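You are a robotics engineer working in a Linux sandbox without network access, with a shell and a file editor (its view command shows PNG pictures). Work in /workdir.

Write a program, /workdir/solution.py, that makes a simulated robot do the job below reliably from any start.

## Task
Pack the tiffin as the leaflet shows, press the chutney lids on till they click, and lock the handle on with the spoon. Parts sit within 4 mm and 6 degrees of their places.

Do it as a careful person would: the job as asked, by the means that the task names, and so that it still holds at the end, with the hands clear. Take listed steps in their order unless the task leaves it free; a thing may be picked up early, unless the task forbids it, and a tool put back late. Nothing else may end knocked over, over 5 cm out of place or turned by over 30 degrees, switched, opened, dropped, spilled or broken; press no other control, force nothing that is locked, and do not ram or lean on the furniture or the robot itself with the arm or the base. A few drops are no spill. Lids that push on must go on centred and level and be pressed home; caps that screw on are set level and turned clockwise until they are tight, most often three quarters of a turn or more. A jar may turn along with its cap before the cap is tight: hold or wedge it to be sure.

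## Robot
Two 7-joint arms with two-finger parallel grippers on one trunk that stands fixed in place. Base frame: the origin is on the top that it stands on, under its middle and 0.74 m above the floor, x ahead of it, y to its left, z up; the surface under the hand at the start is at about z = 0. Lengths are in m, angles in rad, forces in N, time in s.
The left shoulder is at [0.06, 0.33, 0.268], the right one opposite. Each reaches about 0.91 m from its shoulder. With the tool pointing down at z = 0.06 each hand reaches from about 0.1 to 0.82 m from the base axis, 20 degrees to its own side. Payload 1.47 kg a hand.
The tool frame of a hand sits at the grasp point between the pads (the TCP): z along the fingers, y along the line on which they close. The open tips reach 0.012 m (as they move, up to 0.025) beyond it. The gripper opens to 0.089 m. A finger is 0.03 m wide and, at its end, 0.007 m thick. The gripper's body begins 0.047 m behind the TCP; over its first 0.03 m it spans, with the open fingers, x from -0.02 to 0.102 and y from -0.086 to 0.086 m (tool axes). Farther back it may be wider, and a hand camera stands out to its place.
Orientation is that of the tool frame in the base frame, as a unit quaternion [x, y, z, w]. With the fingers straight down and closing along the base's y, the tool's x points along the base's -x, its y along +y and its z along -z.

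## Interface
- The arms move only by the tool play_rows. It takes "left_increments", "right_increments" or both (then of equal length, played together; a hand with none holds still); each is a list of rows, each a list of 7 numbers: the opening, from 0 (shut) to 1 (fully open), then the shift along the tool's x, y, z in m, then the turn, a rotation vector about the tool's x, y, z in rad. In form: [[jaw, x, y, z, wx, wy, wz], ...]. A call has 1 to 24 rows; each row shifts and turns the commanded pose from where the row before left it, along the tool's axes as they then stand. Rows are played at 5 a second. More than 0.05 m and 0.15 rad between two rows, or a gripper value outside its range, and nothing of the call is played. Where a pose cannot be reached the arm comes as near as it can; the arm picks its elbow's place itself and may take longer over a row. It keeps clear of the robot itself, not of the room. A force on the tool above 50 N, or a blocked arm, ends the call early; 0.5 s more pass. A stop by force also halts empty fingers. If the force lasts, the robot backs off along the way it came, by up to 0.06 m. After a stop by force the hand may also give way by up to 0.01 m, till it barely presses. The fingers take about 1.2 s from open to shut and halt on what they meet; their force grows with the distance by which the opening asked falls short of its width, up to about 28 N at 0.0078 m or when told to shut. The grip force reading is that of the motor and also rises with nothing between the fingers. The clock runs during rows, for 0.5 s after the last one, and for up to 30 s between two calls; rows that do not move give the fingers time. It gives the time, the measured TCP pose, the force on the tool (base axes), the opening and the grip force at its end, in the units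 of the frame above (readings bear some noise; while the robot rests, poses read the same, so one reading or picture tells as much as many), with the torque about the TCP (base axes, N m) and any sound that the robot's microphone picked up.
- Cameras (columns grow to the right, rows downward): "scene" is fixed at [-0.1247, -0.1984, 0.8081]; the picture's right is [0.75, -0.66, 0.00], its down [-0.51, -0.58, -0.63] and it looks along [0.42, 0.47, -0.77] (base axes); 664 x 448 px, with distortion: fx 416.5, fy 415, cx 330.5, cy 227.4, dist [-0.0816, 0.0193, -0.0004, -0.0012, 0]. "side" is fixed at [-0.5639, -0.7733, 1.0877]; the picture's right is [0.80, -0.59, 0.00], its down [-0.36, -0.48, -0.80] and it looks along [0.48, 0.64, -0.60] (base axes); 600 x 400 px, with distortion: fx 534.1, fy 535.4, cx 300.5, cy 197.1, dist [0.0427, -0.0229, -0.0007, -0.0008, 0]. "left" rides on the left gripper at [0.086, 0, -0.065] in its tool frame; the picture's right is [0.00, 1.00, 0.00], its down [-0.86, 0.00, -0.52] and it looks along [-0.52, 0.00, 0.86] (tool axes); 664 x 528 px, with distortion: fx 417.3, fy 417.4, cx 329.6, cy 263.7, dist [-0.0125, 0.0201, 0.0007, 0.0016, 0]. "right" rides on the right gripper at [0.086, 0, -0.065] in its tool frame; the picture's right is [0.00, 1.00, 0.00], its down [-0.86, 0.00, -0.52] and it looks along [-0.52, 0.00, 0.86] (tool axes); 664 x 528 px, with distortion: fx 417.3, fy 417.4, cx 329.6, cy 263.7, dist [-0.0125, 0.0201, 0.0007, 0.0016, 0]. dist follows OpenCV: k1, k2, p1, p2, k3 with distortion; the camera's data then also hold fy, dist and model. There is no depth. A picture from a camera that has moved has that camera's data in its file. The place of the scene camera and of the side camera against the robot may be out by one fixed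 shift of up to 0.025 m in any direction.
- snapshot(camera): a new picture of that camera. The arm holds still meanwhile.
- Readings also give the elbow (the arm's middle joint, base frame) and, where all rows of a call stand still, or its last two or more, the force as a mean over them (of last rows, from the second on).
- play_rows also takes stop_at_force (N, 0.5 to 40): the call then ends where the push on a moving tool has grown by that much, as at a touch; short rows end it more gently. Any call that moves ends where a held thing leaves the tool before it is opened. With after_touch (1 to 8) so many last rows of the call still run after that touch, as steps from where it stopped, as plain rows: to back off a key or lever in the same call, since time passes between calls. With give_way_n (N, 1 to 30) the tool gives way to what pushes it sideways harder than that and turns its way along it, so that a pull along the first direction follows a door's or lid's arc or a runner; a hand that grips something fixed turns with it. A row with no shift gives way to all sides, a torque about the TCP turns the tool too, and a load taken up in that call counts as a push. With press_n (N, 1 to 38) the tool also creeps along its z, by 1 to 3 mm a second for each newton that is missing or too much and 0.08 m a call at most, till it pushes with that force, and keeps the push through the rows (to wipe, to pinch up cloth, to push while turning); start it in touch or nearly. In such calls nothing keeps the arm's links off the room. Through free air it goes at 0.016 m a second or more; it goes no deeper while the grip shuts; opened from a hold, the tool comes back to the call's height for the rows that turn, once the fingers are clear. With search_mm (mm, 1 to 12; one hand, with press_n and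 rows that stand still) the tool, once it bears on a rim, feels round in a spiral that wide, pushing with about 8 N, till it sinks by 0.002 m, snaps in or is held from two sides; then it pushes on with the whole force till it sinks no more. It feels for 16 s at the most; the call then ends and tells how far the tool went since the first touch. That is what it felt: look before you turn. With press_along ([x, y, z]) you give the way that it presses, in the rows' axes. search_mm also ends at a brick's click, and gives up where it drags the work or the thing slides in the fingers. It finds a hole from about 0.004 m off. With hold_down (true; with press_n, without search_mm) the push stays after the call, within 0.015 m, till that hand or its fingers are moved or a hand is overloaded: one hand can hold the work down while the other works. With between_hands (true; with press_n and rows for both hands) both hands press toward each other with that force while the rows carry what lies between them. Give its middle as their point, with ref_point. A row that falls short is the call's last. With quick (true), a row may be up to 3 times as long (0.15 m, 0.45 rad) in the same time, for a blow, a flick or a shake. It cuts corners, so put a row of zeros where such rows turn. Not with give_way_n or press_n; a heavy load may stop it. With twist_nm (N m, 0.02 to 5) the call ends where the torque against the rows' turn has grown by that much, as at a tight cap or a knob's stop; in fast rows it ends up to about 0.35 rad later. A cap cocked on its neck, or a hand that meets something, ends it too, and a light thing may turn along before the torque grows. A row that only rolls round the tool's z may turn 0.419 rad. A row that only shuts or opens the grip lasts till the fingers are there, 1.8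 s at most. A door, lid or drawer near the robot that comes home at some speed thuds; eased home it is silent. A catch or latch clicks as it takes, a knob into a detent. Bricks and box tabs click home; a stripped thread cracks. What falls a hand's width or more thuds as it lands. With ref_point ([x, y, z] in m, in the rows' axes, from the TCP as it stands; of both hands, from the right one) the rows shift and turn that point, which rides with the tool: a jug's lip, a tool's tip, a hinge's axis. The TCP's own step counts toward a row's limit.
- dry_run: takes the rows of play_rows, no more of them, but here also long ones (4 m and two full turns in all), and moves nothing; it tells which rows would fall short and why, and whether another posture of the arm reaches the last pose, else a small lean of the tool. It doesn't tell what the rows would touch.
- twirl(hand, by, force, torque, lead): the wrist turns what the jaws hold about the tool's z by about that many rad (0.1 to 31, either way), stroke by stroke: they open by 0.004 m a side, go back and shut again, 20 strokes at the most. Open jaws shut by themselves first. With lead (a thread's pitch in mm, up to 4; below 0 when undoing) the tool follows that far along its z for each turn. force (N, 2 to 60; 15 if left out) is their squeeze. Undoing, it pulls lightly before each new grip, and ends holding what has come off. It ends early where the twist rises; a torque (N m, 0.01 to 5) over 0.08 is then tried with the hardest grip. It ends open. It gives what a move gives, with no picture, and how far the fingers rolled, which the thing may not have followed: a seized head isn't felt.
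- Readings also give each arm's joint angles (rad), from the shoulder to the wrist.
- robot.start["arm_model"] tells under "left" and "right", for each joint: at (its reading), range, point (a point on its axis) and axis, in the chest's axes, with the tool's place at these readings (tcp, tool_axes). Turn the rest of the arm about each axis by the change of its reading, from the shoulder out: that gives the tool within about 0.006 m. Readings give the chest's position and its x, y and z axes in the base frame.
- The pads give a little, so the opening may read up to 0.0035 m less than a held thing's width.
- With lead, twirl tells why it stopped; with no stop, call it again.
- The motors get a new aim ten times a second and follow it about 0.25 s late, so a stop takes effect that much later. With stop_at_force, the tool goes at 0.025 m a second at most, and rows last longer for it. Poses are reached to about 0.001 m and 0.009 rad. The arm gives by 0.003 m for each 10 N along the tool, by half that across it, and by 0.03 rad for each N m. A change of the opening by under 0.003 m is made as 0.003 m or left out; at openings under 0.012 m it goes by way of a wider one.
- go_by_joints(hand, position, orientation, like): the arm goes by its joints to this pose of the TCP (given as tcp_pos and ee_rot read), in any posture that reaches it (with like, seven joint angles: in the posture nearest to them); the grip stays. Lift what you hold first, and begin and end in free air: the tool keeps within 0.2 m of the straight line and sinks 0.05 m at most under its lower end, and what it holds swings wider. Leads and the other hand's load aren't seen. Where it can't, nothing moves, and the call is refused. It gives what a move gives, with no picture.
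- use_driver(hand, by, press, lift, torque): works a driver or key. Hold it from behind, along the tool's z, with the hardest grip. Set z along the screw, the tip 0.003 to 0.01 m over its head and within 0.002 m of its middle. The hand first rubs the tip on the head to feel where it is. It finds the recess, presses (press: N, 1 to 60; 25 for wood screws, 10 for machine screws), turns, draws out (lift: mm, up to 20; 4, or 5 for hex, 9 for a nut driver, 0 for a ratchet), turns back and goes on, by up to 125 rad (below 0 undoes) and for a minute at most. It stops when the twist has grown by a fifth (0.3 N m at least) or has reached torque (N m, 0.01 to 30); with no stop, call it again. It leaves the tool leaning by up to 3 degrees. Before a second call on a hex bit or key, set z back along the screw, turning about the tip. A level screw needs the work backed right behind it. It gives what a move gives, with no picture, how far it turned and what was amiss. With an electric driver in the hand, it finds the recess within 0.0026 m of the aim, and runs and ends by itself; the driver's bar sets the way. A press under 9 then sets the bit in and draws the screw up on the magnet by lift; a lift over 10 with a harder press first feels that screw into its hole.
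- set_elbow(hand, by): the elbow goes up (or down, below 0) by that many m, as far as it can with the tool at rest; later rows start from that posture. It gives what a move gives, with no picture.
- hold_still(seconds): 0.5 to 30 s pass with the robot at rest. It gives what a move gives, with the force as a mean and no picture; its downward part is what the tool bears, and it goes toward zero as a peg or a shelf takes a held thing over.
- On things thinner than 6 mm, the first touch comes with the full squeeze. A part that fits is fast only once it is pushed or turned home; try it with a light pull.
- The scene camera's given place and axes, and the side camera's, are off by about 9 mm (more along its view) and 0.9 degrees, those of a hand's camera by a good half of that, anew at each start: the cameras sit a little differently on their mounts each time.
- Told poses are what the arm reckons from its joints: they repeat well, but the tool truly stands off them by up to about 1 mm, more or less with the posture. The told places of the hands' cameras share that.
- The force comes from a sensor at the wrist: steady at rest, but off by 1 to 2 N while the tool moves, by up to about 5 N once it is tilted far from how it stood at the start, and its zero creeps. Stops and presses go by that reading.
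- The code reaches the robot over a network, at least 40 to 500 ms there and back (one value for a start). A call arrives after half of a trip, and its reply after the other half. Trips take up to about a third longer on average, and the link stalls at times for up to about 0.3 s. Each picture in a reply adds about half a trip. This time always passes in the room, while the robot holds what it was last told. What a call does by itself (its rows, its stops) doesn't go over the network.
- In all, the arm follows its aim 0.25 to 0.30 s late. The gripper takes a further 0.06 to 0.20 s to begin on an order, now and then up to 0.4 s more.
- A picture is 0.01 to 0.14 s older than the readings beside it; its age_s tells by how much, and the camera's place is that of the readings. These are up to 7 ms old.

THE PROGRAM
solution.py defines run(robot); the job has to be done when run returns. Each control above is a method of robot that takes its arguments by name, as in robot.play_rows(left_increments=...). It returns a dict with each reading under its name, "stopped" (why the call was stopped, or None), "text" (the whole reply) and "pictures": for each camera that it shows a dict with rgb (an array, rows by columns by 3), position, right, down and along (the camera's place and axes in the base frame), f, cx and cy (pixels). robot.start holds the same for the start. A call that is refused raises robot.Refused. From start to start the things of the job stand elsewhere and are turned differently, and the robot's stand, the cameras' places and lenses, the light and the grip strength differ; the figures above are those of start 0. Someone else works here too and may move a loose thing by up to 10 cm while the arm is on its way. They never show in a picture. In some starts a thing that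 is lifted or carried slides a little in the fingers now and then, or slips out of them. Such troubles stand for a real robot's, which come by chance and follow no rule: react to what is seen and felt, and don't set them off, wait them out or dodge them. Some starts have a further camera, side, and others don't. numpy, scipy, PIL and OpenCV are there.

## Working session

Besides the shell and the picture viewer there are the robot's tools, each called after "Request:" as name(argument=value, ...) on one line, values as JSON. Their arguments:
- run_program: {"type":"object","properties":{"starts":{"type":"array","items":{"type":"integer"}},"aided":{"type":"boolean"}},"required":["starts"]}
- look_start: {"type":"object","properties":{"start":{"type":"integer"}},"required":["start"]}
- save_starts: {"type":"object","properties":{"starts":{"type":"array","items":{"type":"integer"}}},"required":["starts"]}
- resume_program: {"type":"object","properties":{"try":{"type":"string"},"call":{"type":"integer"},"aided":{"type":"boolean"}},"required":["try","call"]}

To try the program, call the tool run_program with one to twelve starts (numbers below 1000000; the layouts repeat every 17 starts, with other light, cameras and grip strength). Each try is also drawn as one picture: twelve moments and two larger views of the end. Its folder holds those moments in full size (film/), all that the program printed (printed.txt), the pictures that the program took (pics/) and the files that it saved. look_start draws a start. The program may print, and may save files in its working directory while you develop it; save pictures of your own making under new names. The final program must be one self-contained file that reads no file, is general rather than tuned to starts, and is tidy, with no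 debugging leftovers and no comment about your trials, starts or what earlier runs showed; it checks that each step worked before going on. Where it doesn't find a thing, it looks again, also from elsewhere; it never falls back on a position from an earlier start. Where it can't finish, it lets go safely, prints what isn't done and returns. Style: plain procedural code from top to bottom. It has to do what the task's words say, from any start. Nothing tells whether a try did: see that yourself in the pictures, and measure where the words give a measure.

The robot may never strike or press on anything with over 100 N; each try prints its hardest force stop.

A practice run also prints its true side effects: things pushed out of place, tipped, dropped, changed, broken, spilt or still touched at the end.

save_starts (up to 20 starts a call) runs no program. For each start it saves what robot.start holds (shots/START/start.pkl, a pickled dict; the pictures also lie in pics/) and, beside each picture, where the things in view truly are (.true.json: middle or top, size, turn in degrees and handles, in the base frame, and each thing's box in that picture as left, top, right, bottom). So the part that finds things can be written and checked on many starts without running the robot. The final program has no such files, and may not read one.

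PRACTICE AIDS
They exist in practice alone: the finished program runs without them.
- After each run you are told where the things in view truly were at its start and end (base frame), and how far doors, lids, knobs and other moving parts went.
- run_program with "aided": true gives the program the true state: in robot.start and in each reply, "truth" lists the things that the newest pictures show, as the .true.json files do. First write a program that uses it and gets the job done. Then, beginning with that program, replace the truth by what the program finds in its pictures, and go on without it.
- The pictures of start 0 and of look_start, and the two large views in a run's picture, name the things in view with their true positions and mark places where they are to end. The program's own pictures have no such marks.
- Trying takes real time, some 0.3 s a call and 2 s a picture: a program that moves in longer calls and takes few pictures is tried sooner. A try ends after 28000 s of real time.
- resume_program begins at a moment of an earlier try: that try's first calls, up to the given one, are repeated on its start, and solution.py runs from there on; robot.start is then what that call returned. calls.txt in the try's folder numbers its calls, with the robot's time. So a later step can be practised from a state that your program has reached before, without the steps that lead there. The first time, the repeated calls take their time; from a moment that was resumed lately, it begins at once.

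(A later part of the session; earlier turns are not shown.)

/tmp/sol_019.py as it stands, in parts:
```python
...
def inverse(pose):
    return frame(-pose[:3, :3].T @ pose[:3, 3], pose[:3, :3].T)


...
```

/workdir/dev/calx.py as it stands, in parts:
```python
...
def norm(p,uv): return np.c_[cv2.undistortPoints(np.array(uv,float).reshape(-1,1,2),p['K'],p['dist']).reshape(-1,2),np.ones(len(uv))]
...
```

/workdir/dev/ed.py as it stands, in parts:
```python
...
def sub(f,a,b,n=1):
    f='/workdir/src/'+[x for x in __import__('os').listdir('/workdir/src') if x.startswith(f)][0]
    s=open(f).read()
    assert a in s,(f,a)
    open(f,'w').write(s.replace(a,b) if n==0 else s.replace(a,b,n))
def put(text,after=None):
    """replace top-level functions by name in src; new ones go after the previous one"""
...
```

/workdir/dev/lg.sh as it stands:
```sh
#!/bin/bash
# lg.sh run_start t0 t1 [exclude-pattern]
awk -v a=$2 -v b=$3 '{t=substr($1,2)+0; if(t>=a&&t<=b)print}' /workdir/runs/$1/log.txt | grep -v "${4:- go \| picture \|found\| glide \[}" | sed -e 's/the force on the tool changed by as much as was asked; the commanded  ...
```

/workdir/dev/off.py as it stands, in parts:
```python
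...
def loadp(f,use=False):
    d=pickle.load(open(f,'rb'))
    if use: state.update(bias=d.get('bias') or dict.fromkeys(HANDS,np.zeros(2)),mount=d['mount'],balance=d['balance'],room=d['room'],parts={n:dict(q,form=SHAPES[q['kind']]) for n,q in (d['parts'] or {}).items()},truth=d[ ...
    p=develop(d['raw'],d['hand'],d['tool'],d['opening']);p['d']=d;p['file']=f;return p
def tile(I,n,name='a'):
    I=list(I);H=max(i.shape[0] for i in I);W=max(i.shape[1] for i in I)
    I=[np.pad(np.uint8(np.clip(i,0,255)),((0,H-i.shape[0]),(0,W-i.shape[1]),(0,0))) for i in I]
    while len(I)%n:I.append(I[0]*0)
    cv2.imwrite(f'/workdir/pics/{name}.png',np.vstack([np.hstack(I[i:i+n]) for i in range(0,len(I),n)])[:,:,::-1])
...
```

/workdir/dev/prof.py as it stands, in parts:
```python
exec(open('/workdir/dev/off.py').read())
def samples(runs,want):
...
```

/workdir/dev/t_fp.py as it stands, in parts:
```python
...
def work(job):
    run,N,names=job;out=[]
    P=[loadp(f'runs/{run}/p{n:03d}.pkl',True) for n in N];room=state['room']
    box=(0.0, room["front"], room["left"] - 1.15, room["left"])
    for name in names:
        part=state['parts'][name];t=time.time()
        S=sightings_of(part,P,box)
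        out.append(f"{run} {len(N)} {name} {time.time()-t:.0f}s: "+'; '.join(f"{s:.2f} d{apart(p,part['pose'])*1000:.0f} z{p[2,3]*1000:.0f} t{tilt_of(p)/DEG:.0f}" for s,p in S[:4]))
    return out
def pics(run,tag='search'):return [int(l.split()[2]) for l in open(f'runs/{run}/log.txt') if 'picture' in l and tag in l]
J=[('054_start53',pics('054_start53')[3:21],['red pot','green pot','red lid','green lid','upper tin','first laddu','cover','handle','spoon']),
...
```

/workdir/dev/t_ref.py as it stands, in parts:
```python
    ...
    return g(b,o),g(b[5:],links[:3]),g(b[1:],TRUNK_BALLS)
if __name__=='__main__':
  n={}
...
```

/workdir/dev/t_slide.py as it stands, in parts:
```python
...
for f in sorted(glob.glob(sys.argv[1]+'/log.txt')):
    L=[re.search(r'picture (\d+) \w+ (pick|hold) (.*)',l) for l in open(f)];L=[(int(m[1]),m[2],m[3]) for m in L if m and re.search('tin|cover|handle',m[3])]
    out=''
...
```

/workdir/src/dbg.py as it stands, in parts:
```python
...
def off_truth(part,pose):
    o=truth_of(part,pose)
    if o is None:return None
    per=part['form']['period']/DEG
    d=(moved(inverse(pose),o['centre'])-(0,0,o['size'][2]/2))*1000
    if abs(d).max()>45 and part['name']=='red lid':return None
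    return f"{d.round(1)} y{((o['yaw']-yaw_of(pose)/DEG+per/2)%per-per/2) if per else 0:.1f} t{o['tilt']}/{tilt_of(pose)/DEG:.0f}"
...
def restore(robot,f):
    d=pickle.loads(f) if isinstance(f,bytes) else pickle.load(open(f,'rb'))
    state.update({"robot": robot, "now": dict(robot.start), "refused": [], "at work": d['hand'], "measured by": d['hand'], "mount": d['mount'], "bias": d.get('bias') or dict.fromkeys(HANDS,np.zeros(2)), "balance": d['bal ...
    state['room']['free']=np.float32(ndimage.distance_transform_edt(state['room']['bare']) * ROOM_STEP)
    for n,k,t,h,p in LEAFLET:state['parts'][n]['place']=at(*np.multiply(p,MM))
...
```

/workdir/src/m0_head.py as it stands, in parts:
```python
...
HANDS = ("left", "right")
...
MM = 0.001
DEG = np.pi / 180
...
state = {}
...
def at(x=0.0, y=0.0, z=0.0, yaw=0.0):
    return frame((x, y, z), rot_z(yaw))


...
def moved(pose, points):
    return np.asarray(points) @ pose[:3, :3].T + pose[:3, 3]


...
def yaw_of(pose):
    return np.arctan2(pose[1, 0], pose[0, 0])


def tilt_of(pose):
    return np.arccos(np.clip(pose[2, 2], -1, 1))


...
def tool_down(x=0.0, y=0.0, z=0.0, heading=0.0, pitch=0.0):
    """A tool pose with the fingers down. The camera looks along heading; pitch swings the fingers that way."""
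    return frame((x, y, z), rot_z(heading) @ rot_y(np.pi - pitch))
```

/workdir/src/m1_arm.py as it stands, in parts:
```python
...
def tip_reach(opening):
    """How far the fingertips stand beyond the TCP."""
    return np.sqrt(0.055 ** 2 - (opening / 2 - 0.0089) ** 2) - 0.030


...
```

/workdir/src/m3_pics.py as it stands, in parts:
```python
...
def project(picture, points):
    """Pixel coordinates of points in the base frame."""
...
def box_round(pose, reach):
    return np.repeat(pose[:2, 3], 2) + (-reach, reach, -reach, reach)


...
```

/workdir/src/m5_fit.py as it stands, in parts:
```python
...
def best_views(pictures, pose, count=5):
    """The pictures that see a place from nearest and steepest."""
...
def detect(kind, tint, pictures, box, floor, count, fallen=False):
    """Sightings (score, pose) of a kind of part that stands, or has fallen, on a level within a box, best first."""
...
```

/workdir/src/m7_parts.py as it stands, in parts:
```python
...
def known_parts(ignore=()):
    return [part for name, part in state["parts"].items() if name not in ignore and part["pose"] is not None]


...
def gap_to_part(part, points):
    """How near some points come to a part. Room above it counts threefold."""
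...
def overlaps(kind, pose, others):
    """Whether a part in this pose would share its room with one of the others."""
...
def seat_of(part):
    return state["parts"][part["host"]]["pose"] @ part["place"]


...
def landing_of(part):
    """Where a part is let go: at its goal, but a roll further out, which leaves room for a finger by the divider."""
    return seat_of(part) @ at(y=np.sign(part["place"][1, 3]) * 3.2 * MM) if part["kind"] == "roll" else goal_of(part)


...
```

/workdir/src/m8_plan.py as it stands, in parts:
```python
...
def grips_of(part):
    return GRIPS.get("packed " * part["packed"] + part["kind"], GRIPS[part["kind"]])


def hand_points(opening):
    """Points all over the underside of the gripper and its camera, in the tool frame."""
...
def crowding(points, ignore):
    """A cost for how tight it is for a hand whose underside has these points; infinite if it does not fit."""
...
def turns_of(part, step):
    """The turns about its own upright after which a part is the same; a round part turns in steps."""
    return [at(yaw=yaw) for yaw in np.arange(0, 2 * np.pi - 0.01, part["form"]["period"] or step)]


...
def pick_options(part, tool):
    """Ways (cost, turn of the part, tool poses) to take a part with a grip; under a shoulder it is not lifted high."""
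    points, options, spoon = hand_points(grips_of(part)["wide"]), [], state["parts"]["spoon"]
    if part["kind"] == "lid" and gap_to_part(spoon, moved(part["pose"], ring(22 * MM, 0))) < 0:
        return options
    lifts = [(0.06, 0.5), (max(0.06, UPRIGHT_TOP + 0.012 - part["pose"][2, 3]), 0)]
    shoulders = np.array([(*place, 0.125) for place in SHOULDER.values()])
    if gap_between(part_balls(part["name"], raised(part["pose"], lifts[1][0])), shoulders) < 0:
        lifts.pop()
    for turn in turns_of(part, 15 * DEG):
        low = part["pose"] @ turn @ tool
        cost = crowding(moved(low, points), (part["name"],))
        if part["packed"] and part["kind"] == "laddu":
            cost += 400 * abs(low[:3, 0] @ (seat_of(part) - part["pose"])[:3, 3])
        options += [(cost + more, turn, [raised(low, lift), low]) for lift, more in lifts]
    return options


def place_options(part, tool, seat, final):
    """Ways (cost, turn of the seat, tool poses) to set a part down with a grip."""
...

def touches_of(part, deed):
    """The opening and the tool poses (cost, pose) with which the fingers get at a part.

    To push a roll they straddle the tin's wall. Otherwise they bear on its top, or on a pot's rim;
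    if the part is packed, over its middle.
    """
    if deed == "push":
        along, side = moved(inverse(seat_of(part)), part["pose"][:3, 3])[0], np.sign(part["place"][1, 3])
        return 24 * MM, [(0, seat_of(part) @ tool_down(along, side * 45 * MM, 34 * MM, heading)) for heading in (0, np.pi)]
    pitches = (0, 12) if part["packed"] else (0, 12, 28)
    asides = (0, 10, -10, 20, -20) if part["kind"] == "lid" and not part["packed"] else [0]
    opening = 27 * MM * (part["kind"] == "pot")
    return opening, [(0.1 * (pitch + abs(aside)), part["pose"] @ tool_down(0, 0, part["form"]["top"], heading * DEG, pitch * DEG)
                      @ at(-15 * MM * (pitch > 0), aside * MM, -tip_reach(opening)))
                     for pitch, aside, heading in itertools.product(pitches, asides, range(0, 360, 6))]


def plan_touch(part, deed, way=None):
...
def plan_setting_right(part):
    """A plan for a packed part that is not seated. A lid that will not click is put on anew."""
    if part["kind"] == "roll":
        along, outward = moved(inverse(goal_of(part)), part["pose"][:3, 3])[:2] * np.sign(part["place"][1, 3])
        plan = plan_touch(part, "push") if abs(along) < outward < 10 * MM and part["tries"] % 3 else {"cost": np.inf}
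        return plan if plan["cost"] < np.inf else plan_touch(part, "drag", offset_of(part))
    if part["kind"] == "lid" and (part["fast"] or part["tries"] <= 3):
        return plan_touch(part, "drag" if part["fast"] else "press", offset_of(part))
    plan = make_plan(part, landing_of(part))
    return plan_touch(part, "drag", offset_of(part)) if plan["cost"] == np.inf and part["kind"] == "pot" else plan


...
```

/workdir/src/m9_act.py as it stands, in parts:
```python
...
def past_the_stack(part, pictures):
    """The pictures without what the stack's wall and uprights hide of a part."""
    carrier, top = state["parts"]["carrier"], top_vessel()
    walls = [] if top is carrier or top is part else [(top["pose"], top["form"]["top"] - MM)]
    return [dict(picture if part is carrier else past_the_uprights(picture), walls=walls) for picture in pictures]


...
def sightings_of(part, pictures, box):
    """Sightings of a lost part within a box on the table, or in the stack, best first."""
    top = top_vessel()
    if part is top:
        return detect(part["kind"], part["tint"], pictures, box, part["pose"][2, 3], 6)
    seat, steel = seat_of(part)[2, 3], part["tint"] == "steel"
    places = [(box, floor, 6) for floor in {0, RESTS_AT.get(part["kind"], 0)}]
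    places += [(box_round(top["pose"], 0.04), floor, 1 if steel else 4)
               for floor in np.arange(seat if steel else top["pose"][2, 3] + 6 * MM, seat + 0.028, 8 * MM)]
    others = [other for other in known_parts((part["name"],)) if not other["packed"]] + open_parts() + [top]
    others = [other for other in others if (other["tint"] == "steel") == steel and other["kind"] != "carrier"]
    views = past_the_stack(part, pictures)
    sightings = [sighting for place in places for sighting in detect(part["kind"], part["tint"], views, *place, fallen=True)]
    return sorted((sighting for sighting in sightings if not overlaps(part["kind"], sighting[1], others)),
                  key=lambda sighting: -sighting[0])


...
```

```bash
cd /workdir; cat dev/off.py; cat src/dbg.py; cat dev/build.py; ls runs/059_start76 | head -20; dev/lg.sh 059_start76 1640 1690 ' go \|route\| glide \[' | head -30
```

```text
import sys,glob,pickle,os
for m in sorted(glob.glob('/workdir/src/m*.py'))+['/workdir/src/dbg.py']: exec(compile(open(m).read(),m,'exec'))
state.update(tag="",bias=dict.fromkeys(HANDS,np.zeros(2)),offline=True,mount={h:np.zeros(6) for h in HANDS},balance={h:np.ones(3) for h in HANDS})
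def reset(): state.update(mount={h:np.zeros(6) for h in HANDS},balance={h:np.ones(3) for h in HANDS})
def loadp(f,use=False):
    d=pickle.load(open(f,'rb'))
    if use: state.update(bias=d.get('bias') or dict.fromkeys(HANDS,np.zeros(2)),mount=d['mount'],balance=d['balance'],room=d['room'],parts={n:dict(q,form=SHAPES[q['kind']]) for n,q in (d['parts'] or {}).items()},truth=d['truth'],now={h+'_joint angles':d['joints'][h] for h in HANDS})
    p=develop(d['raw'],d['hand'],d['tool'],d['opening']);p['d']=d;p['file']=f;return p
def tile(I,n,name='a'):
    I=list(I);H=max(i.shape[0] for i in I);W=max(i.shape[1] for i in I)
    I=[np.pad(np.uint8(np.clip(i,0,255)),((0,H-i.shape[0]),(0,W-i.shape[1]),(0,0))) for i in I]
    while len(I)%n:I.append(I[0]*0)
    cv2.imwrite(f'/workdir/pics/{name}.png',np.vstack([np.hstack(I[i:i+n]) for i in range(0,len(I),n)])[:,:,::-1])
def loadrun(d,cal=True):
    reset();F=sorted(glob.glob(d+'/p*.pkl'));P=[loadp(f) for f in F[:30]]
    for h in HANDS: state['balance'][h]=balance_colours([p for p in P[:12] if p['hand']==h])
    for l in open(d+'/log.txt'):
        if 'mount' in l:
            w=l.split('mount')[1];state['mount'][w.split()[0]]=np.array(w.split('[')[1].split(']')[0].split(),float)/1000
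    for p in P:correct(p)
    T={}
    for p in P:
        for o in p['d']['truth'] or []:T[o['name'],round(o['centre'][0],2),round(o['centre'][1],2)]=o
    return P,list(T.values())
def draw(p,items,zoom=3,pad=15,size=None):
    px=[project(p,moved(pose,edges_in_view(SHAPES[k],pose,p)[0][:,:3])) for k,pose in items];A=np.vstack(px)
    lo=np.maximum(A.min(0)-pad,0).astype(int);hi=np.minimum(A.max(0)+pad,[664,528]).astype(int)
    if size:zoom=size/max(hi-lo)
    im=cv2.resize(p['raw'][lo[1]:hi[1],lo[0]:hi[0]],None,fx=zoom,fy=zoom,interpolation=cv2.INTER_CUBIC)
    for a,c in zip(px,itertools.cycle([(255,0,255),(0,80,255),(0,255,255)])):
        for u in a: cv2.circle(im,tuple(np.int32(((u-lo+0.5)*zoom-0.5)*16).tolist()),18,c,-1,cv2.LINE_AA,4)
    return im[::-1,::-1]


import pickle,time
np.set_printoptions(precision=4,suppress=True,linewidth=200)
def note(*a,level=1):
    t=state['now'].get('time_s',0) if 'now' in state else 0
    if level<0 or state.get('offline'):print(f'[{t:.0f}]',*a)
    if not state.get('offline'):
        with open('log.txt','a') as f:print(f'[{t:.1f}]',['!','',' '][max(level,0)],*a,file=f)
def keep(raw,reply,hand,tag=''):
    n=state['count']=state.get('count',-1)+1
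    state['truth']=reply.get('truth')
    pickle.dump(dict(raw=raw,truth=reply.get('truth'),hand=hand,opening=opening_now(hand),tool=tool_now(hand),aim=state['aim'][hand],joints={h:joints_now(h) for h in HANDS},tag=tag,mount=state['mount'],bias=state['bias'],balance=state['balance'],room=state.get('room'),parts={n:{k:v for k,v in q.items() if k!='form'} for n,q in state.get('parts',{}).items()},calls=state.get('calls'),jaw=state.get('jaw'),parked=state.get('parked'),aims=state['aim']),open(f'p{n:03d}.pkl','wb'))
    note('picture',n,hand,tag,level=2)
KNOWN=('every row','time_s','left_','right_','chest','head pan','left joints allow','right joints allow')
def odd_lines(name,reply):
    state['calls']=state.get('calls',0)+1
    state['truth']=reply.get('truth') or state.get('truth')
    for o in reply.get('truth') or []:
        if o['name'].startswith(('tiffin carrier','mint','tomato')):
            c=np.array(o['centre']);k=state.setdefault('last',{});d=c-k.setdefault(o['name'],c)
            if np.abs(d).max()>0.0015:
                k[o['name']]=c
                if abs(d[2])<0.002 and c[2]<0.1:note('SHOVED',o['name'],(d*1000).round(),name)
    for l in reply.get('text','').splitlines():
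        if l.strip() and not l.startswith(KNOWN) and name!='snapshot':note('said',name,l[:300])
TRUE_NAME={'carrier':'tiffin carrier','two-part tin':'two-part','four-part tin':'four-part','cover':'shallow','handle':'carrying','spoon':'locking','roll':'cheela roll','laddu':'laddu','lid':'chutney pot lid'}
def truth_of(part,pose):
    n=TRUE_NAME.get(part['kind']) or {'red':'tomato','green':'mint'}[part['tint']]
    T=[o for o in state.get('truth') or [] if o['name'].startswith(n)]
    return min(T,key=lambda o:np.linalg.norm(np.array(o['centre'])-moved(pose,(0,0,o['size'][2]/2))),default=None)
def off_truth(part,pose):
    o=truth_of(part,pose)
    if o is None:return None
    per=part['form']['period']/DEG
    d=(moved(inverse(pose),o['centre'])-(0,0,o['size'][2]/2))*1000
    if abs(d).max()>45 and part['name']=='red lid':return None
    return f"{d.round(1)} y{((o['yaw']-yaw_of(pose)/DEG+per/2)%per-per/2) if per else 0:.1f} t{o['tilt']}/{tilt_of(pose)/DEG:.0f}"
def true_in_carrier(part):
    c=state['parts']['carrier'];o=truth_of(c,c['pose'])
    if o is None:return None
    if part['name']=='red lid' and part['packed']:part=state['parts']['red pot']
    y=yaw_of(c['pose'])/DEG;T=at(*o['centre'][:2],0,(y+(o['yaw']-y+90)%180-90)*DEG);q=part;P=np.eye(4)
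    while q is not c:P=q['place']@P;q=state['parts'][q['host']]
    return off_truth(part,T@P)
def restore(robot,f):
    d=pickle.loads(f) if isinstance(f,bytes) else pickle.load(open(f,'rb'))
    state.update({"robot": robot, "now": dict(robot.start), "refused": [], "at work": d['hand'], "measured by": d['hand'], "mount": d['mount'], "bias": d.get('bias') or dict.fromkeys(HANDS,np.zeros(2)), "balance": d['balance'],"jaw": {h:v*(FULL_OPEN if max(d['jaw'].values())>0.09 else 1) for h,v in d['jaw'].items()}, "heard": [], "chance": np.random.default_rng(0),'aim':d['aims'],'room':d['room'],'parked':d['parked'],'truth':d['truth'],'calls':d['calls'],'parts':{n:dict({'fast':q.get('clicked') or q.get('home') or q['kind']!='lid','lost':False,'tries':0,'misses':0},**{k:v for k,v in q.items() if k!='play'},form=SHAPES[q['kind']]) for n,q in d['parts'].items()}})
    state['room']['free']=np.float32(ndimage.distance_transform_edt(state['room']['bare']) * ROOM_STEP)
    for n,k,t,h,p in LEAFLET:state['parts'][n]['place']=at(*np.multiply(p,MM))
def final_check():
    T=(call('snapshot',camera='scene').get('truth') or [])
    state['truth']=T;c=state['parts']['carrier'];o=truth_of(c,c['pose'])
    if o is None:return
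    y=yaw_of(c['pose'])/DEG;C=at(*o['centre'][:2],0,(y+(o['yaw']-y+90)%180-90)*DEG);out=[]
    for part in list(state['parts'].values())[1:]:
        q=part;P=np.eye(4)
        while q is not c:P=q['place']@P;q=state['parts'][q['host']]
        o=truth_of(part,C@P)
        if o is None or part['name']=='red lid':continue
        d=(moved(inverse(C@P),o['centre'])-(0,0,o['size'][2]/2))*1000;per=part['form']['period']/DEG
        w=((o['yaw']-yaw_of(C)/DEG+90)%180-90) if per else 0
        out.append(f"{part['name'].split()[-1][:3]}{np.linalg.norm(d):.1f}"+(f"/y{w:.0f}" if abs(w)>2.5 else '')+(f"/t{o['tilt']}" if o['tilt']>2 else ''))
    print('END',' '.join(out))
def summary():
    final_check()
    L=open('log.txt').read()
    print({k:L.count(k) for k in ('refused','FAILED','search','leant','left the tool','fall short','thud','SHOVED','lowered',' plan ') if k in L})
if 'run' in globals():
    real_run=run
    def run(robot):
        try:real_run(robot)
        except StopIteration:pass
        summary()
import sys,glob,re
# usage: build.py [final] [extra files...]
final='final' in sys.argv
mods=sorted(glob.glob('/workdir/src/m*.py'))
txt=''.join(open(m).read() for m in mods)
if final:
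    txt=''.join(l for l in txt.splitlines(True) if not l.rstrip().endswith('#DBG')).replace('.Refused as refusal:','.Refused:')
else:
    txt+=open('/workdir/src/dbg.py').read()
    for a in sys.argv[1:]:
        if a.endswith('.pkl'):
            import pickle,zlib
            d=pickle.load(open(a,'rb'));d.pop('raw');print('resume at call',d['calls'],d['tag']);txt+='import zlib\nSAVED=zlib.decompress(%r)\n'%zlib.compress(pickle.dumps(d))
        else: txt+=open(a).read()
open('/workdir/solution.py','w').write(txt)
print(len(txt.splitlines()),'lines')
calls.txt
film
film.png
log.txt
p000.pkl
p001.pkl
p002.pkl
p003.pkl
p004.pkl
p005.pkl
p006.pkl
p007.pkl
p008.pkl
p009.pkl
p010.pkl
p011.pkl
p012.pkl
p013.pkl
p014.pkl
p015.pkl
[1642.4] SHOVED mint chutney pot [-3. -4. -1.] play_rows
[1642.4] said play_rows heard: thud
[1647.7] ! DROP upper tin on the way [0.404 0.186] ([0.42, 0.135, 0.037], 14)
[1649.1] picture 179 left failed
[1649.1] ! FAILED upper tin [140.2 32.1 -79. ] y-13.0 t14/0
[1656.2] picture 180 left inspect
[1662.2] picture 181 left inspect
[1662.2] track upper tin 0.07 moved [ 0.6 -1.3 0. 0. -0. -11.5] true [139.2 35. -79. ] y-12.3 t14/0 inspect
[1662.2] track carrier 0.72 moved [-0.2 -0.1 0.6 0. -0. -1.2] true [-1. -0.4 0.9] y0.1 t0/0 inspect
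[1662.2] track middle tin 0.79 moved [ -1.1 -0.1 -1. -0. 0. -29.6] true [-0.7 -1.3 2.1] y2.1 t3/0 inspect
[1662.2] track red pot 0.37 moved [-0.6 1.5 -0. -0. -0. 0. ] true [-1.2 -1. 1.1] y0.0 t177/0 inspect
[1665.1] picture 182 left search
[1669.3] picture 183 left search
[1676.9] picture 184 left search
[1681.0] picture 185 left search
[1681.0] search upper tin 0 0.0 [ 0.5859 0.1291 -0.0002] 0 [-66.8 152. 12.2] y-78.2 t14/0
```

```bash
cd /workdir; cat > dev/t_lean.py <<'E'
exec(open('/workdir/dev/off.py').read())
import re
def pics(run,t0,t1):
    N=[int(re.search(r'picture (\d+)',l).group(1)) for l in open(f'runs/{run}/log.txt') if 'picture' in l and 'search' in l and t0<float(l[1:l.index(']')])<t1]
    return [loadp(f'runs/{run}/p{n:03d}.pkl',True) for n in N]
if __name__=='__main__':
    A=pics('059_start76',1660,1682);B=pics('059_start75',683,712)
    tile([cv2.resize(p['raw'],None,fx=.6,fy=.6)[::-1,::-1] for p in A+B],4)
E
python3 dev/t_lean.py
```

```text
(no output)
```

View /workdir/pics/a.png

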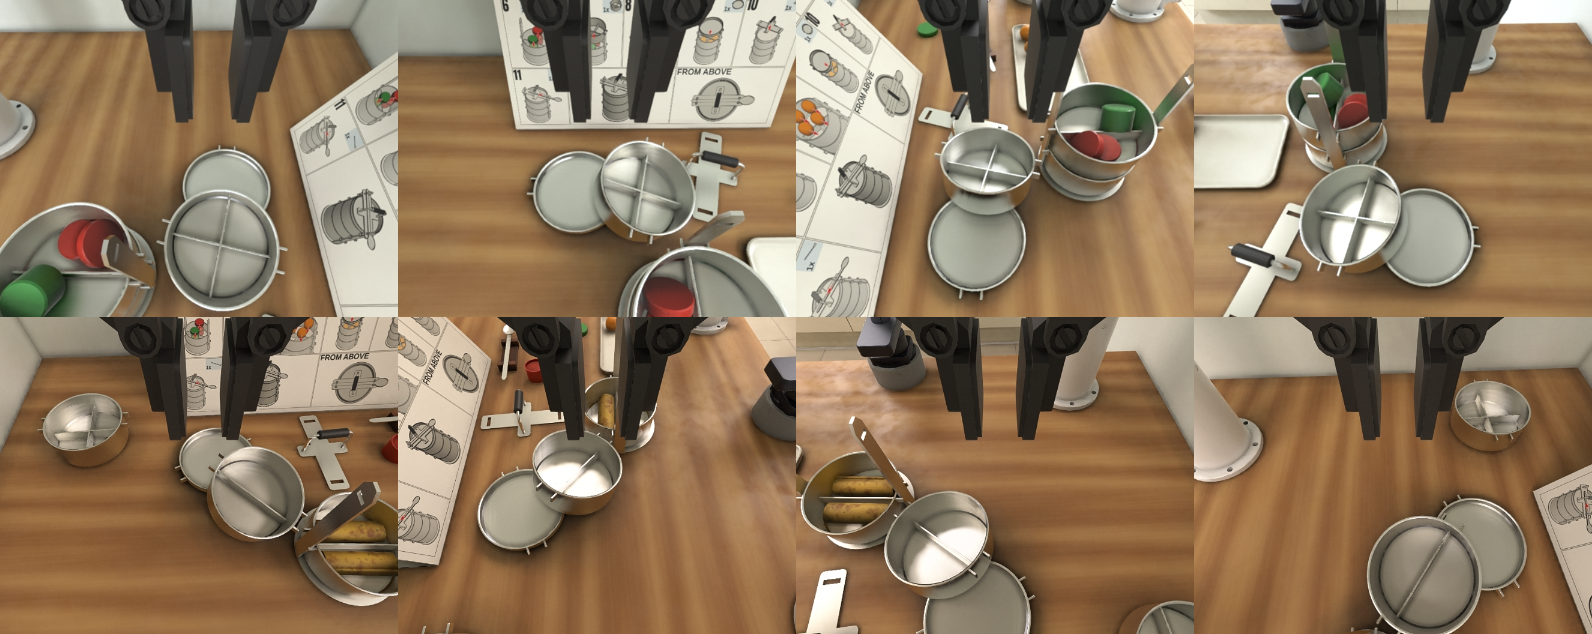

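```bash
cd /workdir; cat > dev/t_lean2.py <<'E'
exec(open('/workdir/dev/t_lean.py').read().split("if __name__")[0])
import time
for run,t0,t1,name in (('059_start76',1660,1682,'upper tin'),('059_start75',683,712,'middle tin')):
    A=pics(run,t0,t1);part=state['parts'][name];views=past_the_stack(part,A);box=box_round(part['pose'],.14)
    for floor in (0,0.012):
      t=time.time()
      for s,p in detect(part['kind'],part['tint'],views,box,floor,6,True)[:3]:print(floor,round(s,2),p[:3,3],off_truth(part,p))
      print(time.time()-t)
    for s,p in sightings_of(part,A,box)[:2]:print('S',round(s,2),p[:3,3],off_truth(part,p))
E
python3 dev/t_lean2.py
```

```text
0 0.74 [0.4218 0.1409 0.012 ] [0.4 0.1 0.8] y0.1 t14/14
0 0.0 [ 0.435   0.2103 -0.0005] [-47.1  60.6  12.5] y35.1 t14/0
0 0.0 [ 0.5859  0.1291 -0.0002] [-66.8 152.   12.2] y-78.2 t14/0
5.827385902404785
0.012 0.5 [0.42  0.133 0.012] [ 0.5 -2.  -0. ] y0.3 t14/0
0.012 0.0 [0.4316 0.2146 0.0119] [-63.1  50.    0.1] y45.9 t14/0
0.012 0.0 [0.2785 0.1058 0.0116] [-132.5  -57.6    0.4] y-2.2 t14/0
5.93637490272522
S 0.0 [ 0.5859  0.1291 -0.0002] [-66.8 152.   12.2] y-78.2 t14/0
S 0.0 [ 0.5824  0.2409 -0.0001] [-142.8  131.2   12.1] y-89.7 t14/0
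0 0.73 [0.3711 0.1157 0.0126] [ 0.9 -0.7 -0.2] y-0.1 t14/14
0 0.18 [ 0.3089  0.015  -0.0001] [-18.1  15.5   4.1] y-11.5 t0/0
0 0.14 [0.3025 0.0199 0.0278] [-25.3   4.2 -22.4] y-0.5 t0/27
4.328373432159424
0.012 0.49 [0.3633 0.1113 0.012 ] [ 3.7 -1.8 -0. ] y1.8 t14/0
0.012 0.16 [0.4139 0.1466 0.012 ] [-21.7  53.5  -0. ] y-51.5 t14/0
0.012 0.16 [0.2874 0.0242 0.012 ] [-27.8 -12.3  -8. ] y3.4 t0/0
5.45707368850708
S 0.13 [0.3366 0.0325 0.0554] [-18.5  52.  -51.4] y-27.1 t0/0
S 0.12 [0.3368 0.0407 0.0628] [-35.3  50.1 -58.8] y-17.1 t0/0
```

```bash
cd /workdir; dev/lg.sh 059_start74 5030 5215 ' go \|route\| glide \[\|track carrier\|track upper\|grip\|pick' | cut -c1-170 | head -50; cat dev/t_fell.py
```

```text
[5036.0] ! DROP third laddu 76 over seat [0.331 0.044] ([0.324, 0.044, 0.112], 35)
[5037.2] picture 306 left failed
[5037.2] ! FAILED third laddu [ 0.3 -4.1 -1.7] y0.0 t35/0
[5065.1] said play_rows left hand out of reach, approached as far as the arm can: row 8 (row 8: the arm is stretched; short by 0.006 m and 0.0 rad)
[5065.1] REBASE [ -0.8 1.5 -20.6]
[5066.1] said play_rows left hand out of reach, approached as far as the arm can: row 2 (row 2: the arm is stretched; short by 0.006 m and 0.0 rad)
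[5066.1] REBASE [ -0.9 2.7 -16.6]
[5067.2] said play_rows left hand out of reach, approached as far as the arm can: row 2 (row 2: the arm is stretched; short by 0.006 m and 0.0 rad)
[5067.2] REBASE [ -1.1 3.4 -11.4]
[5068.0] said play_rows left hand out of reach, approached as far as the arm can: row 1 (row 1: the arm is stretched; short by 0.005 m and 0.0 rad)
[5068.0] REBASE [-1. 3.8 -9. ]
[5068.8] said play_rows left hand out of reach, approached as far as the arm can: row 1 (row 1: the arm is stretched; short by 0.008 m and 0.0 rad)
[5068.8] REBASE [-1.4 4.1 -7.1]
[5069.6] said play_rows left hand out of reach, approached as far as the arm can: row 1 (row 1: the arm is stretched; short by 0.007 m and 0.0 rad)
[5069.6] REBASE [-1.4 4.4 -6.3]
[5070.4] said play_rows left hand out of reach, approached as far as the arm can: row 1 (row 1: the arm is stretched; short by 0.008 m and 0.0 rad)
[5070.4] REBASE [-1.5 4.3 -5.4]
[5071.2] said play_rows left hand out of reach, approached as far as the arm can: row 1 (row 1: the arm is stretched; short by 0.006 m and 0.0 rad)
[5071.2] REBASE [-1.5 4.5 -4.3]
[5072.0] said play_rows left hand out of reach, approached as far as the arm can: row 1 (row 1: the arm is stretched; short by 0.006 m and 0.0 rad)
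[5072.0] REBASE [-1.5 4.5 -4.6]
[5072.8] said play_rows left hand out of reach, approached as far as the arm can: row 1 (row 1: the arm is stretched; short by 0.006 m and 0.0 rad)
[5072.8] REBASE [-1.4 4.6 -3.2]
[5073.6] said play_rows left hand out of reach, approached as far as the arm can: row 1 (row 1: the arm is stretched; short by 0.006 m and 0.0 rad)
[5073.6] REBASE [-1.4 4.6 -3.6]
[5077.7] picture 307 left inspect
[5083.2] picture 308 left inspect
[5083.2] track third laddu 0.81 moved [ 0.9 -4. 0. 0. 0. -0. ] true [-0.6 -0.2 -1.7] y0.0 t35/0 inspect
[5083.2] track first laddu 0.82 moved [-0. -0.1 0. -0. -0. 0. ] true [-0.4 -0.8 -1.8] y0.0 t35/0 inspect
[5083.2] track second laddu 0.82 moved [ 0. 0.1 0. 0. -0. 0. ] true [-0.5 -0.5 -1.8] y0.0 t35/0 inspect
[5083.2] track third laddu 0.81 moved [-0.5 0.2 0. -0. -0. -0. ] true [-0.6 -0.1 -1.8] y0.0 t35/0 inspect
[5083.2] ! third laddu l seen [ 0.6 -4. ] true [-0.3 -4.4 -1.5] y0.0 t35/0
[5083.2] plan third laddu inf None None None False
[5083.2] ! no way third laddu
[5083.2] ! third laddu l seen [ 0.6 -4. ] true [-0.3 -4.4 -1.5] y0.0 t35/0
[5083.2] plan fourth laddu 3.2 left [ 1.2136 0.5355 0. 1.3131 -0. 1.293 1.2136] [ 0.9561 -0.2569 -0. 2.3121 0. 1.0864 2.3065] False
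[5135.3] REBASE [-0.1 0.8 1.7]
[5171.6] ! DROP fourth laddu on the way [0.291 0.029] ([0.284, 0.045, 0.112], 35)
[5172.8] picture 314 left failed
[5172.8] ! FAILED fourth laddu [14.2 4.7 -0.8] y0.0 t25/0
[5200.6] REBASE [-0.6 0.4 1.8]
[5204.6] picture 315 left inspect
[5210.2] picture 316 left inspect
[5210.2] track fourth laddu 0.65 moved [14.4 4.8 0. -0. 0. 0. ] true [-0.2 -0. -0.8] y0.0 t25/0 inspect
[5210.2] track first laddu 0.82 moved [-0.1 0.1 0. -0. -0. 0. ] true [-0.5 -0.8 -1.6] y0.0 t35/0 inspect
[5210.2] track second laddu 0.82 moved [-0.1 0.1 0. 0. -0. 0. ] true [-0.6 -0.6 -1.6] y0.0 t35/0 inspect
[5210.2] track third laddu 0.82 moved [ 0. -0.1 0. 0. 0. 0. ] true [-0.8 -0. -1.6] y0.0 t35/0 inspect
[5210.2] track fourth laddu 0.65 moved [-0.1 0.2 0. -0. -0. 0. ] true [-0.3 -0. -0.6] y0.0 t25/0 inspect
[5210.2] ! fourth laddu l seen [14.6 4.7] true [14.3 4.6 -0.5] y0.0 t25/0
[5210.2] plan fourth laddu inf None None None False
exec(open('dev/lay.py').read())
import time,collections
rng=state['chance']=np.random.default_rng(int(sys.argv[1]));C=collections.Counter()
for s in map(int,sys.argv[1:]):
    setup(s);R=state['room'];R['free']=np.float32(ndimage.distance_transform_edt(R['bare']) * ROOM_STEP)
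    choose_spoon_side();c=state['parts']['carrier']['pose']
    for part in list(state['parts'].values())[1:]:
        part.update(fast=True,tries=0,misses=1)
        if part['pose'] is not None and part['name'] in ('second roll','green pot','green lid','third laddu','middle tin','cover','handle','spoon'):
            keep={n:q['pose'] for n,q in state['parts'].items()};done=0
            for k in range(400):
                u=rng.uniform(0,1)**2;xy=c[:2,3]+u*(keep[part['name']]-c)[:2,3]+rng.normal(0,.045,2);P=at(*xy,0,rng.uniform(0,7))
                q=posts_of(part['kind'],P)
                if gaps_round(part,P).min()<.001 or (q[:,0]-q[:,2]).min()<0.02 or (q[:,0]+q[:,2]).max()>R['front']-.02 or (q[:,1]+q[:,2]).max()>R['left']-.01 or any(((q[:,0]+q[:,2]>f)&(q[:,1]+q[:,2]>lo)&(q[:,1]-q[:,2]<hi)).any() for f,lo,hi in R['leaflets']) or gap_between(q[:,[0,1,3,2]],TRUNK_BALLS)<0:continue
                part['pose']=P;claim_room();t=time.time();plan=choose_plan(part);r='INF' if plan['cost']==np.inf else 'draw' if 'low' in plan else 'relay' if plan['spot'] is not None else 'ok'
                if part['pose'] is not P:
                    for n,v in keep.items():state['parts'][n]['pose']=v
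                    part['pose']=P;plan=plan_relay(part);r='relay' if plan['cost']<np.inf else 'INF'
                C[part['kind'],r]+=1
                if r in('INF','draw'):print(s,r,part['name'],P[:2,3].round(2),'carrier',c[:2,3].round(2),'d',round(apart(P,c)*1000),'gap',round(gaps_round(part,P).min()*1000),round(time.time()-t),'s',flush=True)
                for n,v in keep.items():state['parts'][n]['pose']=v
                done+=1
                if done==2:break
        part['pose']=seat_of(part);part['packed']=True
print(sorted(C.items()))
```

```bash
cd /workdir; cat > dev/t_noway.py <<'E'
exec(open('/workdir/dev/off.py').read())
import time
class R:
    start=pickle.load(open('shots/0/start.pkl','rb'))
def load(f):
    restore(R,f);d=pickle.load(open(f,'rb'));state['now'].update({h+'_joint angles':d['joints'][h] for h in HANDS});state['offline']=True
if __name__=='__main__':
  for f,name,off in (('runs/059_start74/p309.pkl','third laddu',None),('runs/059_start74/p317.pkl','fourth laddu',None)):
    load(f);part=state['parts'][name];print(part['packed'],moved(inverse(seat_of(part)),part['pose'][:3,3])*1000,part['place'][:3,3])
    style=grips_of(part)
    for tool in style['tools']:
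        pk=pick_options(part,tool);pl=place_options(part,tool,landing_of(part),True)
        print([(round(yaw_of(inverse(seat_of(part))@part['pose']@t)/DEG),round(c,1)) for c,t,_ in pk[::2] if c<np.inf],sum(c<np.inf for c,_,_ in pl))
    tool=style['tools'][0]
    for yaw in range(0,360,45):
        P=at(*(part['pose']-seat_of(part))[:3,3])@seat_of(part)@at(yaw=yaw*DEG)
        pts=moved(P@tool,hand_points(style['wide']));print(yaw,{q['name']:round(g*1000,1) for q in known_parts((name,)) for g in [gap_to_part(q,pts)] if g<.002})
E
python3 dev/t_noway.py
```

```text
Traceback (most recent call last):
  File "/workdir/dev/t_noway.py", line 9, in <module>
    load(f);part=state['parts'][name];print(part['packed'],moved(inverse(seat_of(part)),part['pose'][:3,3])*1000,part['place'][:3,3])
    ~~~~^^^
  File "/workdir/dev/t_noway.py", line 6, in load
    restore(R,f);d=pickle.load(open(f,'rb'));state['now'].update({h+'_joint angles':d['joints'][h] for h in HANDS});state['offline']=True
    ~~~~~~~^^^^^
  File "/workdir/src/dbg.py", line 50, in restore
    for n,k,t,h,p in LEAFLET:state['parts'][n]['place']=at(*np.multiply(p,MM))
                             ~~~~~~~~~~~~~~^^^
KeyError: 'green pot'
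```

```bash
cd /workdir; sed -i '/for n,k,t,h,p in LEAFLET:state/d' src/dbg.py; python3 dev/t_noway.py
```

```text
True [ 0.4393 -3.7754  0.    ] [-0.022  0.022  0.006]
[] 7
[] 7
[] 7
[] 7
0 {'upper tin': np.float64(-1.3), 'second laddu': np.float64(0.5)}
45 {'upper tin': np.float64(-1.4), 'second laddu': np.float64(-6.2)}
90 {'carrier': np.float64(-1.1)}
135 {'first laddu': np.float64(-3.2), 'second laddu': np.float64(-6.4)}
180 {'second laddu': np.float64(0.5)}
225 {'upper tin': np.float64(-1.3), 'first laddu': np.float64(-2.0)}
270 {'upper tin': np.float64(-1.0)}
315 {'carrier': np.float64(-1.5), 'upper tin': np.float64(1.6)}
True [14.3668  4.924   0.    ] [ 0.022 -0.022  0.006]
[] 9
[] 9
[] 10
[] 10
0 {'upper tin': np.float64(-1.4), 'first laddu': np.float64(1.1)}
45 {'upper tin': np.float64(-1.5)}
90 {'carrier': np.float64(1.5), 'upper tin': np.float64(-1.2)}
135 {'carrier': np.float64(-1.5), 'upper tin': np.float64(-3.9)}
180 {'upper tin': np.float64(-1.5)}
225 {'upper tin': np.float64(-1.4), 'first laddu': np.float64(0.7)}
270 {'carrier': np.float64(-0.6), 'upper tin': np.float64(-3.5)}
315 {'carrier': np.float64(-0.7), 'upper tin': np.float64(-1.1)}
```

```bash
cd /workdir; cat dev/ed.py; cat > dev/t_map.py <<'E'
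exec(open('/workdir/dev/t_noway.py').read().split("if __name__")[0])
load('runs/059_start74/p317.pkl')
for n in ('first','second','third','fourth'):
    q=state['parts'][n+' laddu'];q['pose']=seat_of(q)
part=state['parts']['first laddu'];style=grips_of(part)
def feas(tools,opening):
    pts=hand_points(opening)
    return sum(crowding(moved(part['pose']@at(yaw=y*DEG)@t,pts),(part['name'],))<np.inf for t in tools for y in range(0,360,5))
for y in range(14,-7,-4):
    row=[]
    for x in range(-6,15,4):
        x2,y2=max(x,-5),max(y,-5)
        if np.hypot(22+x2,22+y2)>42:row.append('   .    ');continue
        part['pose']=seat_of(part)@at(x2*MM,y2*MM)
        row.append('%3d/%-4d'%(feas(style['tools'],style['wide']),feas([tool_down(0,0,25*MM)@at(s*MM,0,-tip_reach(22*MM)) for s in (0,9,-9)],22*MM)))
    print(y,*row)
E
time python3 dev/t_map.py
```

```text
import re
def sub(f,a,b,n=1):
    f='/workdir/src/'+[x for x in __import__('os').listdir('/workdir/src') if x.startswith(f)][0]
    s=open(f).read()
    assert a in s,(f,a)
    open(f,'w').write(s.replace(a,b) if n==0 else s.replace(a,b,n))
def put(text,after=None):
    """replace top-level functions by name in src; new ones go after the previous one"""
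    import glob
    for block in re.split(r'\n\n\n(?=def )',text.strip('\n')):
        name=re.match(r'def (\w+)',block).group(1);done=False
        for target in (name,after):
            for f in glob.glob('/workdir/src/m*.py'):
                s=open(f).read()
                m=re.search(r'^def %s\(.*?(?=\n\n\n|\n?\Z)'%target,s,re.S|re.M)
                if m:
                    open(f,'w').write(s[:m.start()]+(block if target==name else m.group(0)+'\n\n\n'+block)+s[m.end():]);done=True;break
            if done:break
        assert done,name
        after=name
def drop(name):
    import glob
    for f in glob.glob('/workdir/src/m*.py'):
        s=open(f).read()
        m=re.search(r'^def %s\(.*?(\n\n\n|\Z)'%name,s,re.S|re.M)
        if m: open(f,'w').write(s[:m.start()]+s[m.end():]);return
    assert 0,name
14   0/18     0/22      .        .        .        .    
10   0/34     0/30     4/14      .        .        .    
6   2/74     6/50     8/22     8/14      .        .    
2  16/116   16/78    12/44     6/20     2/14      .    
-2  34/156   30/94    18/64     8/34     0/20     0/14  
-6   4/126    8/128    2/86     0/46     0/22     0/12  
real	0m11.401s
user	0m11.546s
sys	0m0.056s
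```

```bash
cd /workdir; cp -r src src_bak8; python3 - <<'E'
exec(open('dev/ed.py').read())
sub('m8','for turn in turns_of(part, 15 * DEG):','for turn in turns_of(part, (5 if part["packed"] else 15) * DEG):')
put('''
def touches_of(part, deed):
    """The opening and the tool poses (cost, pose) with which the fingers get at a part.

    To push a roll they straddle the tin's wall. Otherwise they bear on its top, on a pot's rim
    or on both sides of a laddu's crown; on a packed lid, over its middle.
    """
    if deed == "push":
        along, side = moved(inverse(seat_of(part)), part["pose"][:3, 3])[0], np.sign(part["place"][1, 3])
        return 24 * MM, [(0, seat_of(part) @ tool_down(along, side * 45 * MM, 34 * MM, heading)) for heading in (0, np.pi)]
    opening, height = {"pot": (27 * MM, 28 * MM), "laddu": (22 * MM, 24 * MM)}.get(part["kind"], (0.0, part["form"]["top"]))
    leans = [(0, 0), (12, -15)] + [(28, -15)] * (not part["packed"]) + [(0, 9), (0, -9)] * (opening > 0)
    asides = (0, 10, -10, 20, -20) if part["kind"] == "lid" and not part["packed"] else [0]
    return opening, [(0.1 * (max(pitch, abs(along)) + abs(aside)),
                      part["pose"] @ tool_down(0, 0, height, heading * DEG, pitch * DEG) @ at(along * MM, aside * MM, -tip_reach(opening)))
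                     for (pitch, along), aside, heading in itertools.product(leans, asides, range(0, 360, 6))]
''')
sub('m8','if plan["cost"] == np.inf and part["kind"] == "pot" else plan','if plan["cost"] == np.inf and part["kind"] in ("pot", "laddu") else plan')
sub('m9','''    return sorted((sighting for sighting in sightings if not overlaps(part["kind"], sighting[1], others)),
                  key=lambda sighting: -sighting[0])''','''    sightings = [(score, pose) for score, pose in sightings
                 if steel and tilt_of(pose) > 4 * DEG or not overlaps(part["kind"], pose, others)]
    return sorted(sightings, key=lambda sighting: -sighting[0])''')
E
python3 dev/t_lean2.py | grep "^S"; cat src/m6_look.py; grep -n "def postures" -A32 src/m1_arm.py
```

```text
S 0.74 [0.4218 0.1409 0.012 ] [0.4 0.1 0.8] y0.1 t14/14
S 0.0 [ 0.5859  0.1291 -0.0002] [-66.8 152.   12.2] y-78.2 t14/0
S 0.73 [0.3711 0.1157 0.0126] [ 0.9 -0.7 -0.2] y-0.1 t14/14
S 0.14 [0.3025 0.0199 0.0278] [-25.3   4.2 -22.4] y-0.5 t0/27


# ---------------------------------------------------------------- looking round

SIGHT = np.array([-0.33, 0, 0.944])
HEADINGS = np.arange(12) * 30 * DEG


def eye_on(spot, distance, heading, pitch=0.0, lean=0.0):
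    """The tool pose from which the hand's camera sees a spot clear of the fingers."""
    axes = (tool_down(heading=heading, pitch=pitch) @ twist([0, 0, 0, lean, 0, 0]))[:3, :3]
    return frame(spot - axes @ (LENS + distance * SIGHT), axes)


def parking_posture(hand):
    """A posture that leans as far to the arm's own side as the room allows, with the shoulder's slim side inward."""
    for share in np.linspace(1, -0.1, 12):
        joints = np.array([-1.9, 0.4 * share, 1.9 - 1.2 * share, 1.55 - 0.3 * share, 0, 1.5, 0])
        if clearance(hand, joints, hand_balls(FULL_OPEN), (TRUNK_BALLS, np.zeros((0, 4)))) > 0.035:
            break
    return joints


def park(hand):
    goal = state["parked"][hand]
    return np.abs(joints_now(hand) - goal).max() < 0.05 or travel(hand, goal)


def look_from(hand, tools):
    """Takes a picture from the first of some tool poses that the arm can get to."""
    around, stances = surroundings(hand), dict.fromkeys([stance_of(hand, joints_now(hand)), STANCES[0]])
    for stance, tool in itertools.product(stances, tools):
        joints = best_posture(hand, stance, tool, hand_balls(opening_now(hand)), around, margin=0.012)
        if joints is not None and travel(hand, joints):
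            return [take_picture(hand)]
    return []


def look_round_the_room():
    """Each hand turns on the spot and takes pictures, before any arm goes anywhere."""
    pictures = []
    for hand in HANDS:
        joints, own = joints_now(hand), []
        for roll in np.copysign(1, joints[6]) * np.linspace(2.6, -2.6, 6):
            if go_to_posture(hand, np.r_[joints[:6], roll]) or not own:
                own.append(take_picture(hand))
        state["balance"][hand] = balance_colours(own)
        for picture in own:
            correct(picture)
        pictures += own
    state["room"] = measure_room(pictures)
    state["parked"] = {hand: parking_posture(hand) for hand in HANDS}
    note("room", [state["room"][key] for key in ("front", "left", "leaflets")])  #DBG
    return pictures


def survey(hand, phase=0):
    """Pictures of the hand's side of the table, from all sorts of heights and angles."""
    manners = ((0.34, 0, 0), (0.36, -0.35, 0.2), (0.45, 0.2, -0.25), (0.33, -0.2, -0.25), (0.42, 0.1, 0.3))
    room, pictures = state["room"], []
    ends = (room["left"] - 0.14, room["left"] - 1.0)
    rows = np.linspace(ends[0], min(0.15, ends[0] - 0.3), 3) if hand == "left" else \
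        np.linspace(ends[1], max(0.0, ends[1] + 0.3), 3)
    spots = [(x, y, 0) for index, y in enumerate(rows) for x in (0.17, 0.35, 0.52)[::1 - 2 * (index % 2)]]
    park(OTHER[hand])
    for index, spot in enumerate(spots, phase):
        distance, pitch, lean = manners[index % len(manners)]
        headings = sorted(HEADINGS, key=lambda heading: -np.cos(heading - 1.3 * index))
        pictures += look_from(hand, [eye_on(np.array(spot), distance + more, heading, pitch, lean)
                                     for more in (0, 0.05) for heading in headings])
    return pictures
129:def postures(hand, stance, tools, tool_balls, around, margin=0.004):
130-    """Yields (cost, joint angles at the first pose) for every swing of the wrist in which all the poses are clear."""
131-    swings, lean = stance
132-    for swing in swings:
133-        chain, least = [], 1.0
134-        for tool in tools:
135-            joints = joints_for(hand, tool, swing, lean)
136-            if joints is None or (chain and abs(joints[6] - chain[-1][6]) > 1.5):
137-                break
138-            least = min(least, clearance(hand, joints, tool_balls, around))
139-            if least < margin:
140-                break
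141-            chain.append(joints)
142-        else:
143-            doubt = doubt_about(hand, chain[0])
144-            if doubt < np.inf:
145-                yield abs(swing - swings[0]) + 0.01 / (least - margin + 0.004) + doubt, chain[0]
146-            if least > 0.025 and not doubt:
147-                return
148-
149-
150-def best_posture(hand, stance, tool, tool_balls, around, margin=0.004):
151-    found = postures(hand, stance, [tool], tool_balls, around, margin)
152-    return min(found, key=lambda posture: posture[0], default=(0, None))[1]
153-
154-
155-def stretch_is_clear(hand, start, end, tool_balls, around, steady):
156-    """Whether the arm can go by its joints between two postures, no closer to things than at the ends."""
157-    if steady:
158-        first, middle, last = (joint_frames(hand, joints)[7][2, :3] for joints in (start, (start + end) / 2, end))
159-        if np.linalg.norm(middle - (first + last) / 2) > 0.15:
160-            return False
161-    if any(doubt_about(hand, joints) == np.inf for joints in pieces(hand, start, end)[:-1]):
```

```bash
cd /workdir; cat > dev/t_pot.py <<'E'
exec(open('/workdir/dev/t_lean.py').read().split("if __name__")[0])
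def crop(p,c,r=.04,size=200):
    u=project(p,np.array([c]))[0];d=np.linalg.norm(p['pose'][:3,3]-c);h=r/d*417
    return cv2.resize(cv2.getRectSubPix(p['raw'],(int(2*h),int(2*h)),tuple(map(float,u))),(size,size),interpolation=cv2.INTER_CUBIC)[::-1,::-1]
if __name__=='__main__':
    I=[]
    A=pics('059_start74',814,845);I+=[crop(p,np.array([.439,-.151,.014])) for p in A]
    g=state['parts']['green pot']['pose'][:3,3]+(0,0,.014);I+=[crop(p,g) for p in A]
    A=pics('059_start74',1003,1202);c=np.array([.242,.204,.02]);I+=[crop(p,c) for p in best_views(A,at(*c),8)]
    A=pics('059_start76',1000,1028);I+=[crop(p,np.array([.281,.135,.069])) for p in A]+[crop(p,np.array([.253,.09,.082])) for p in A]
    A=pics('059_start74',1274,1303);I+=[crop(p,np.array([.2448,-.0396,.005])) for p in A]
    tile(I,8)
E
python3 dev/t_pot.py
```

```text
(no output)
```

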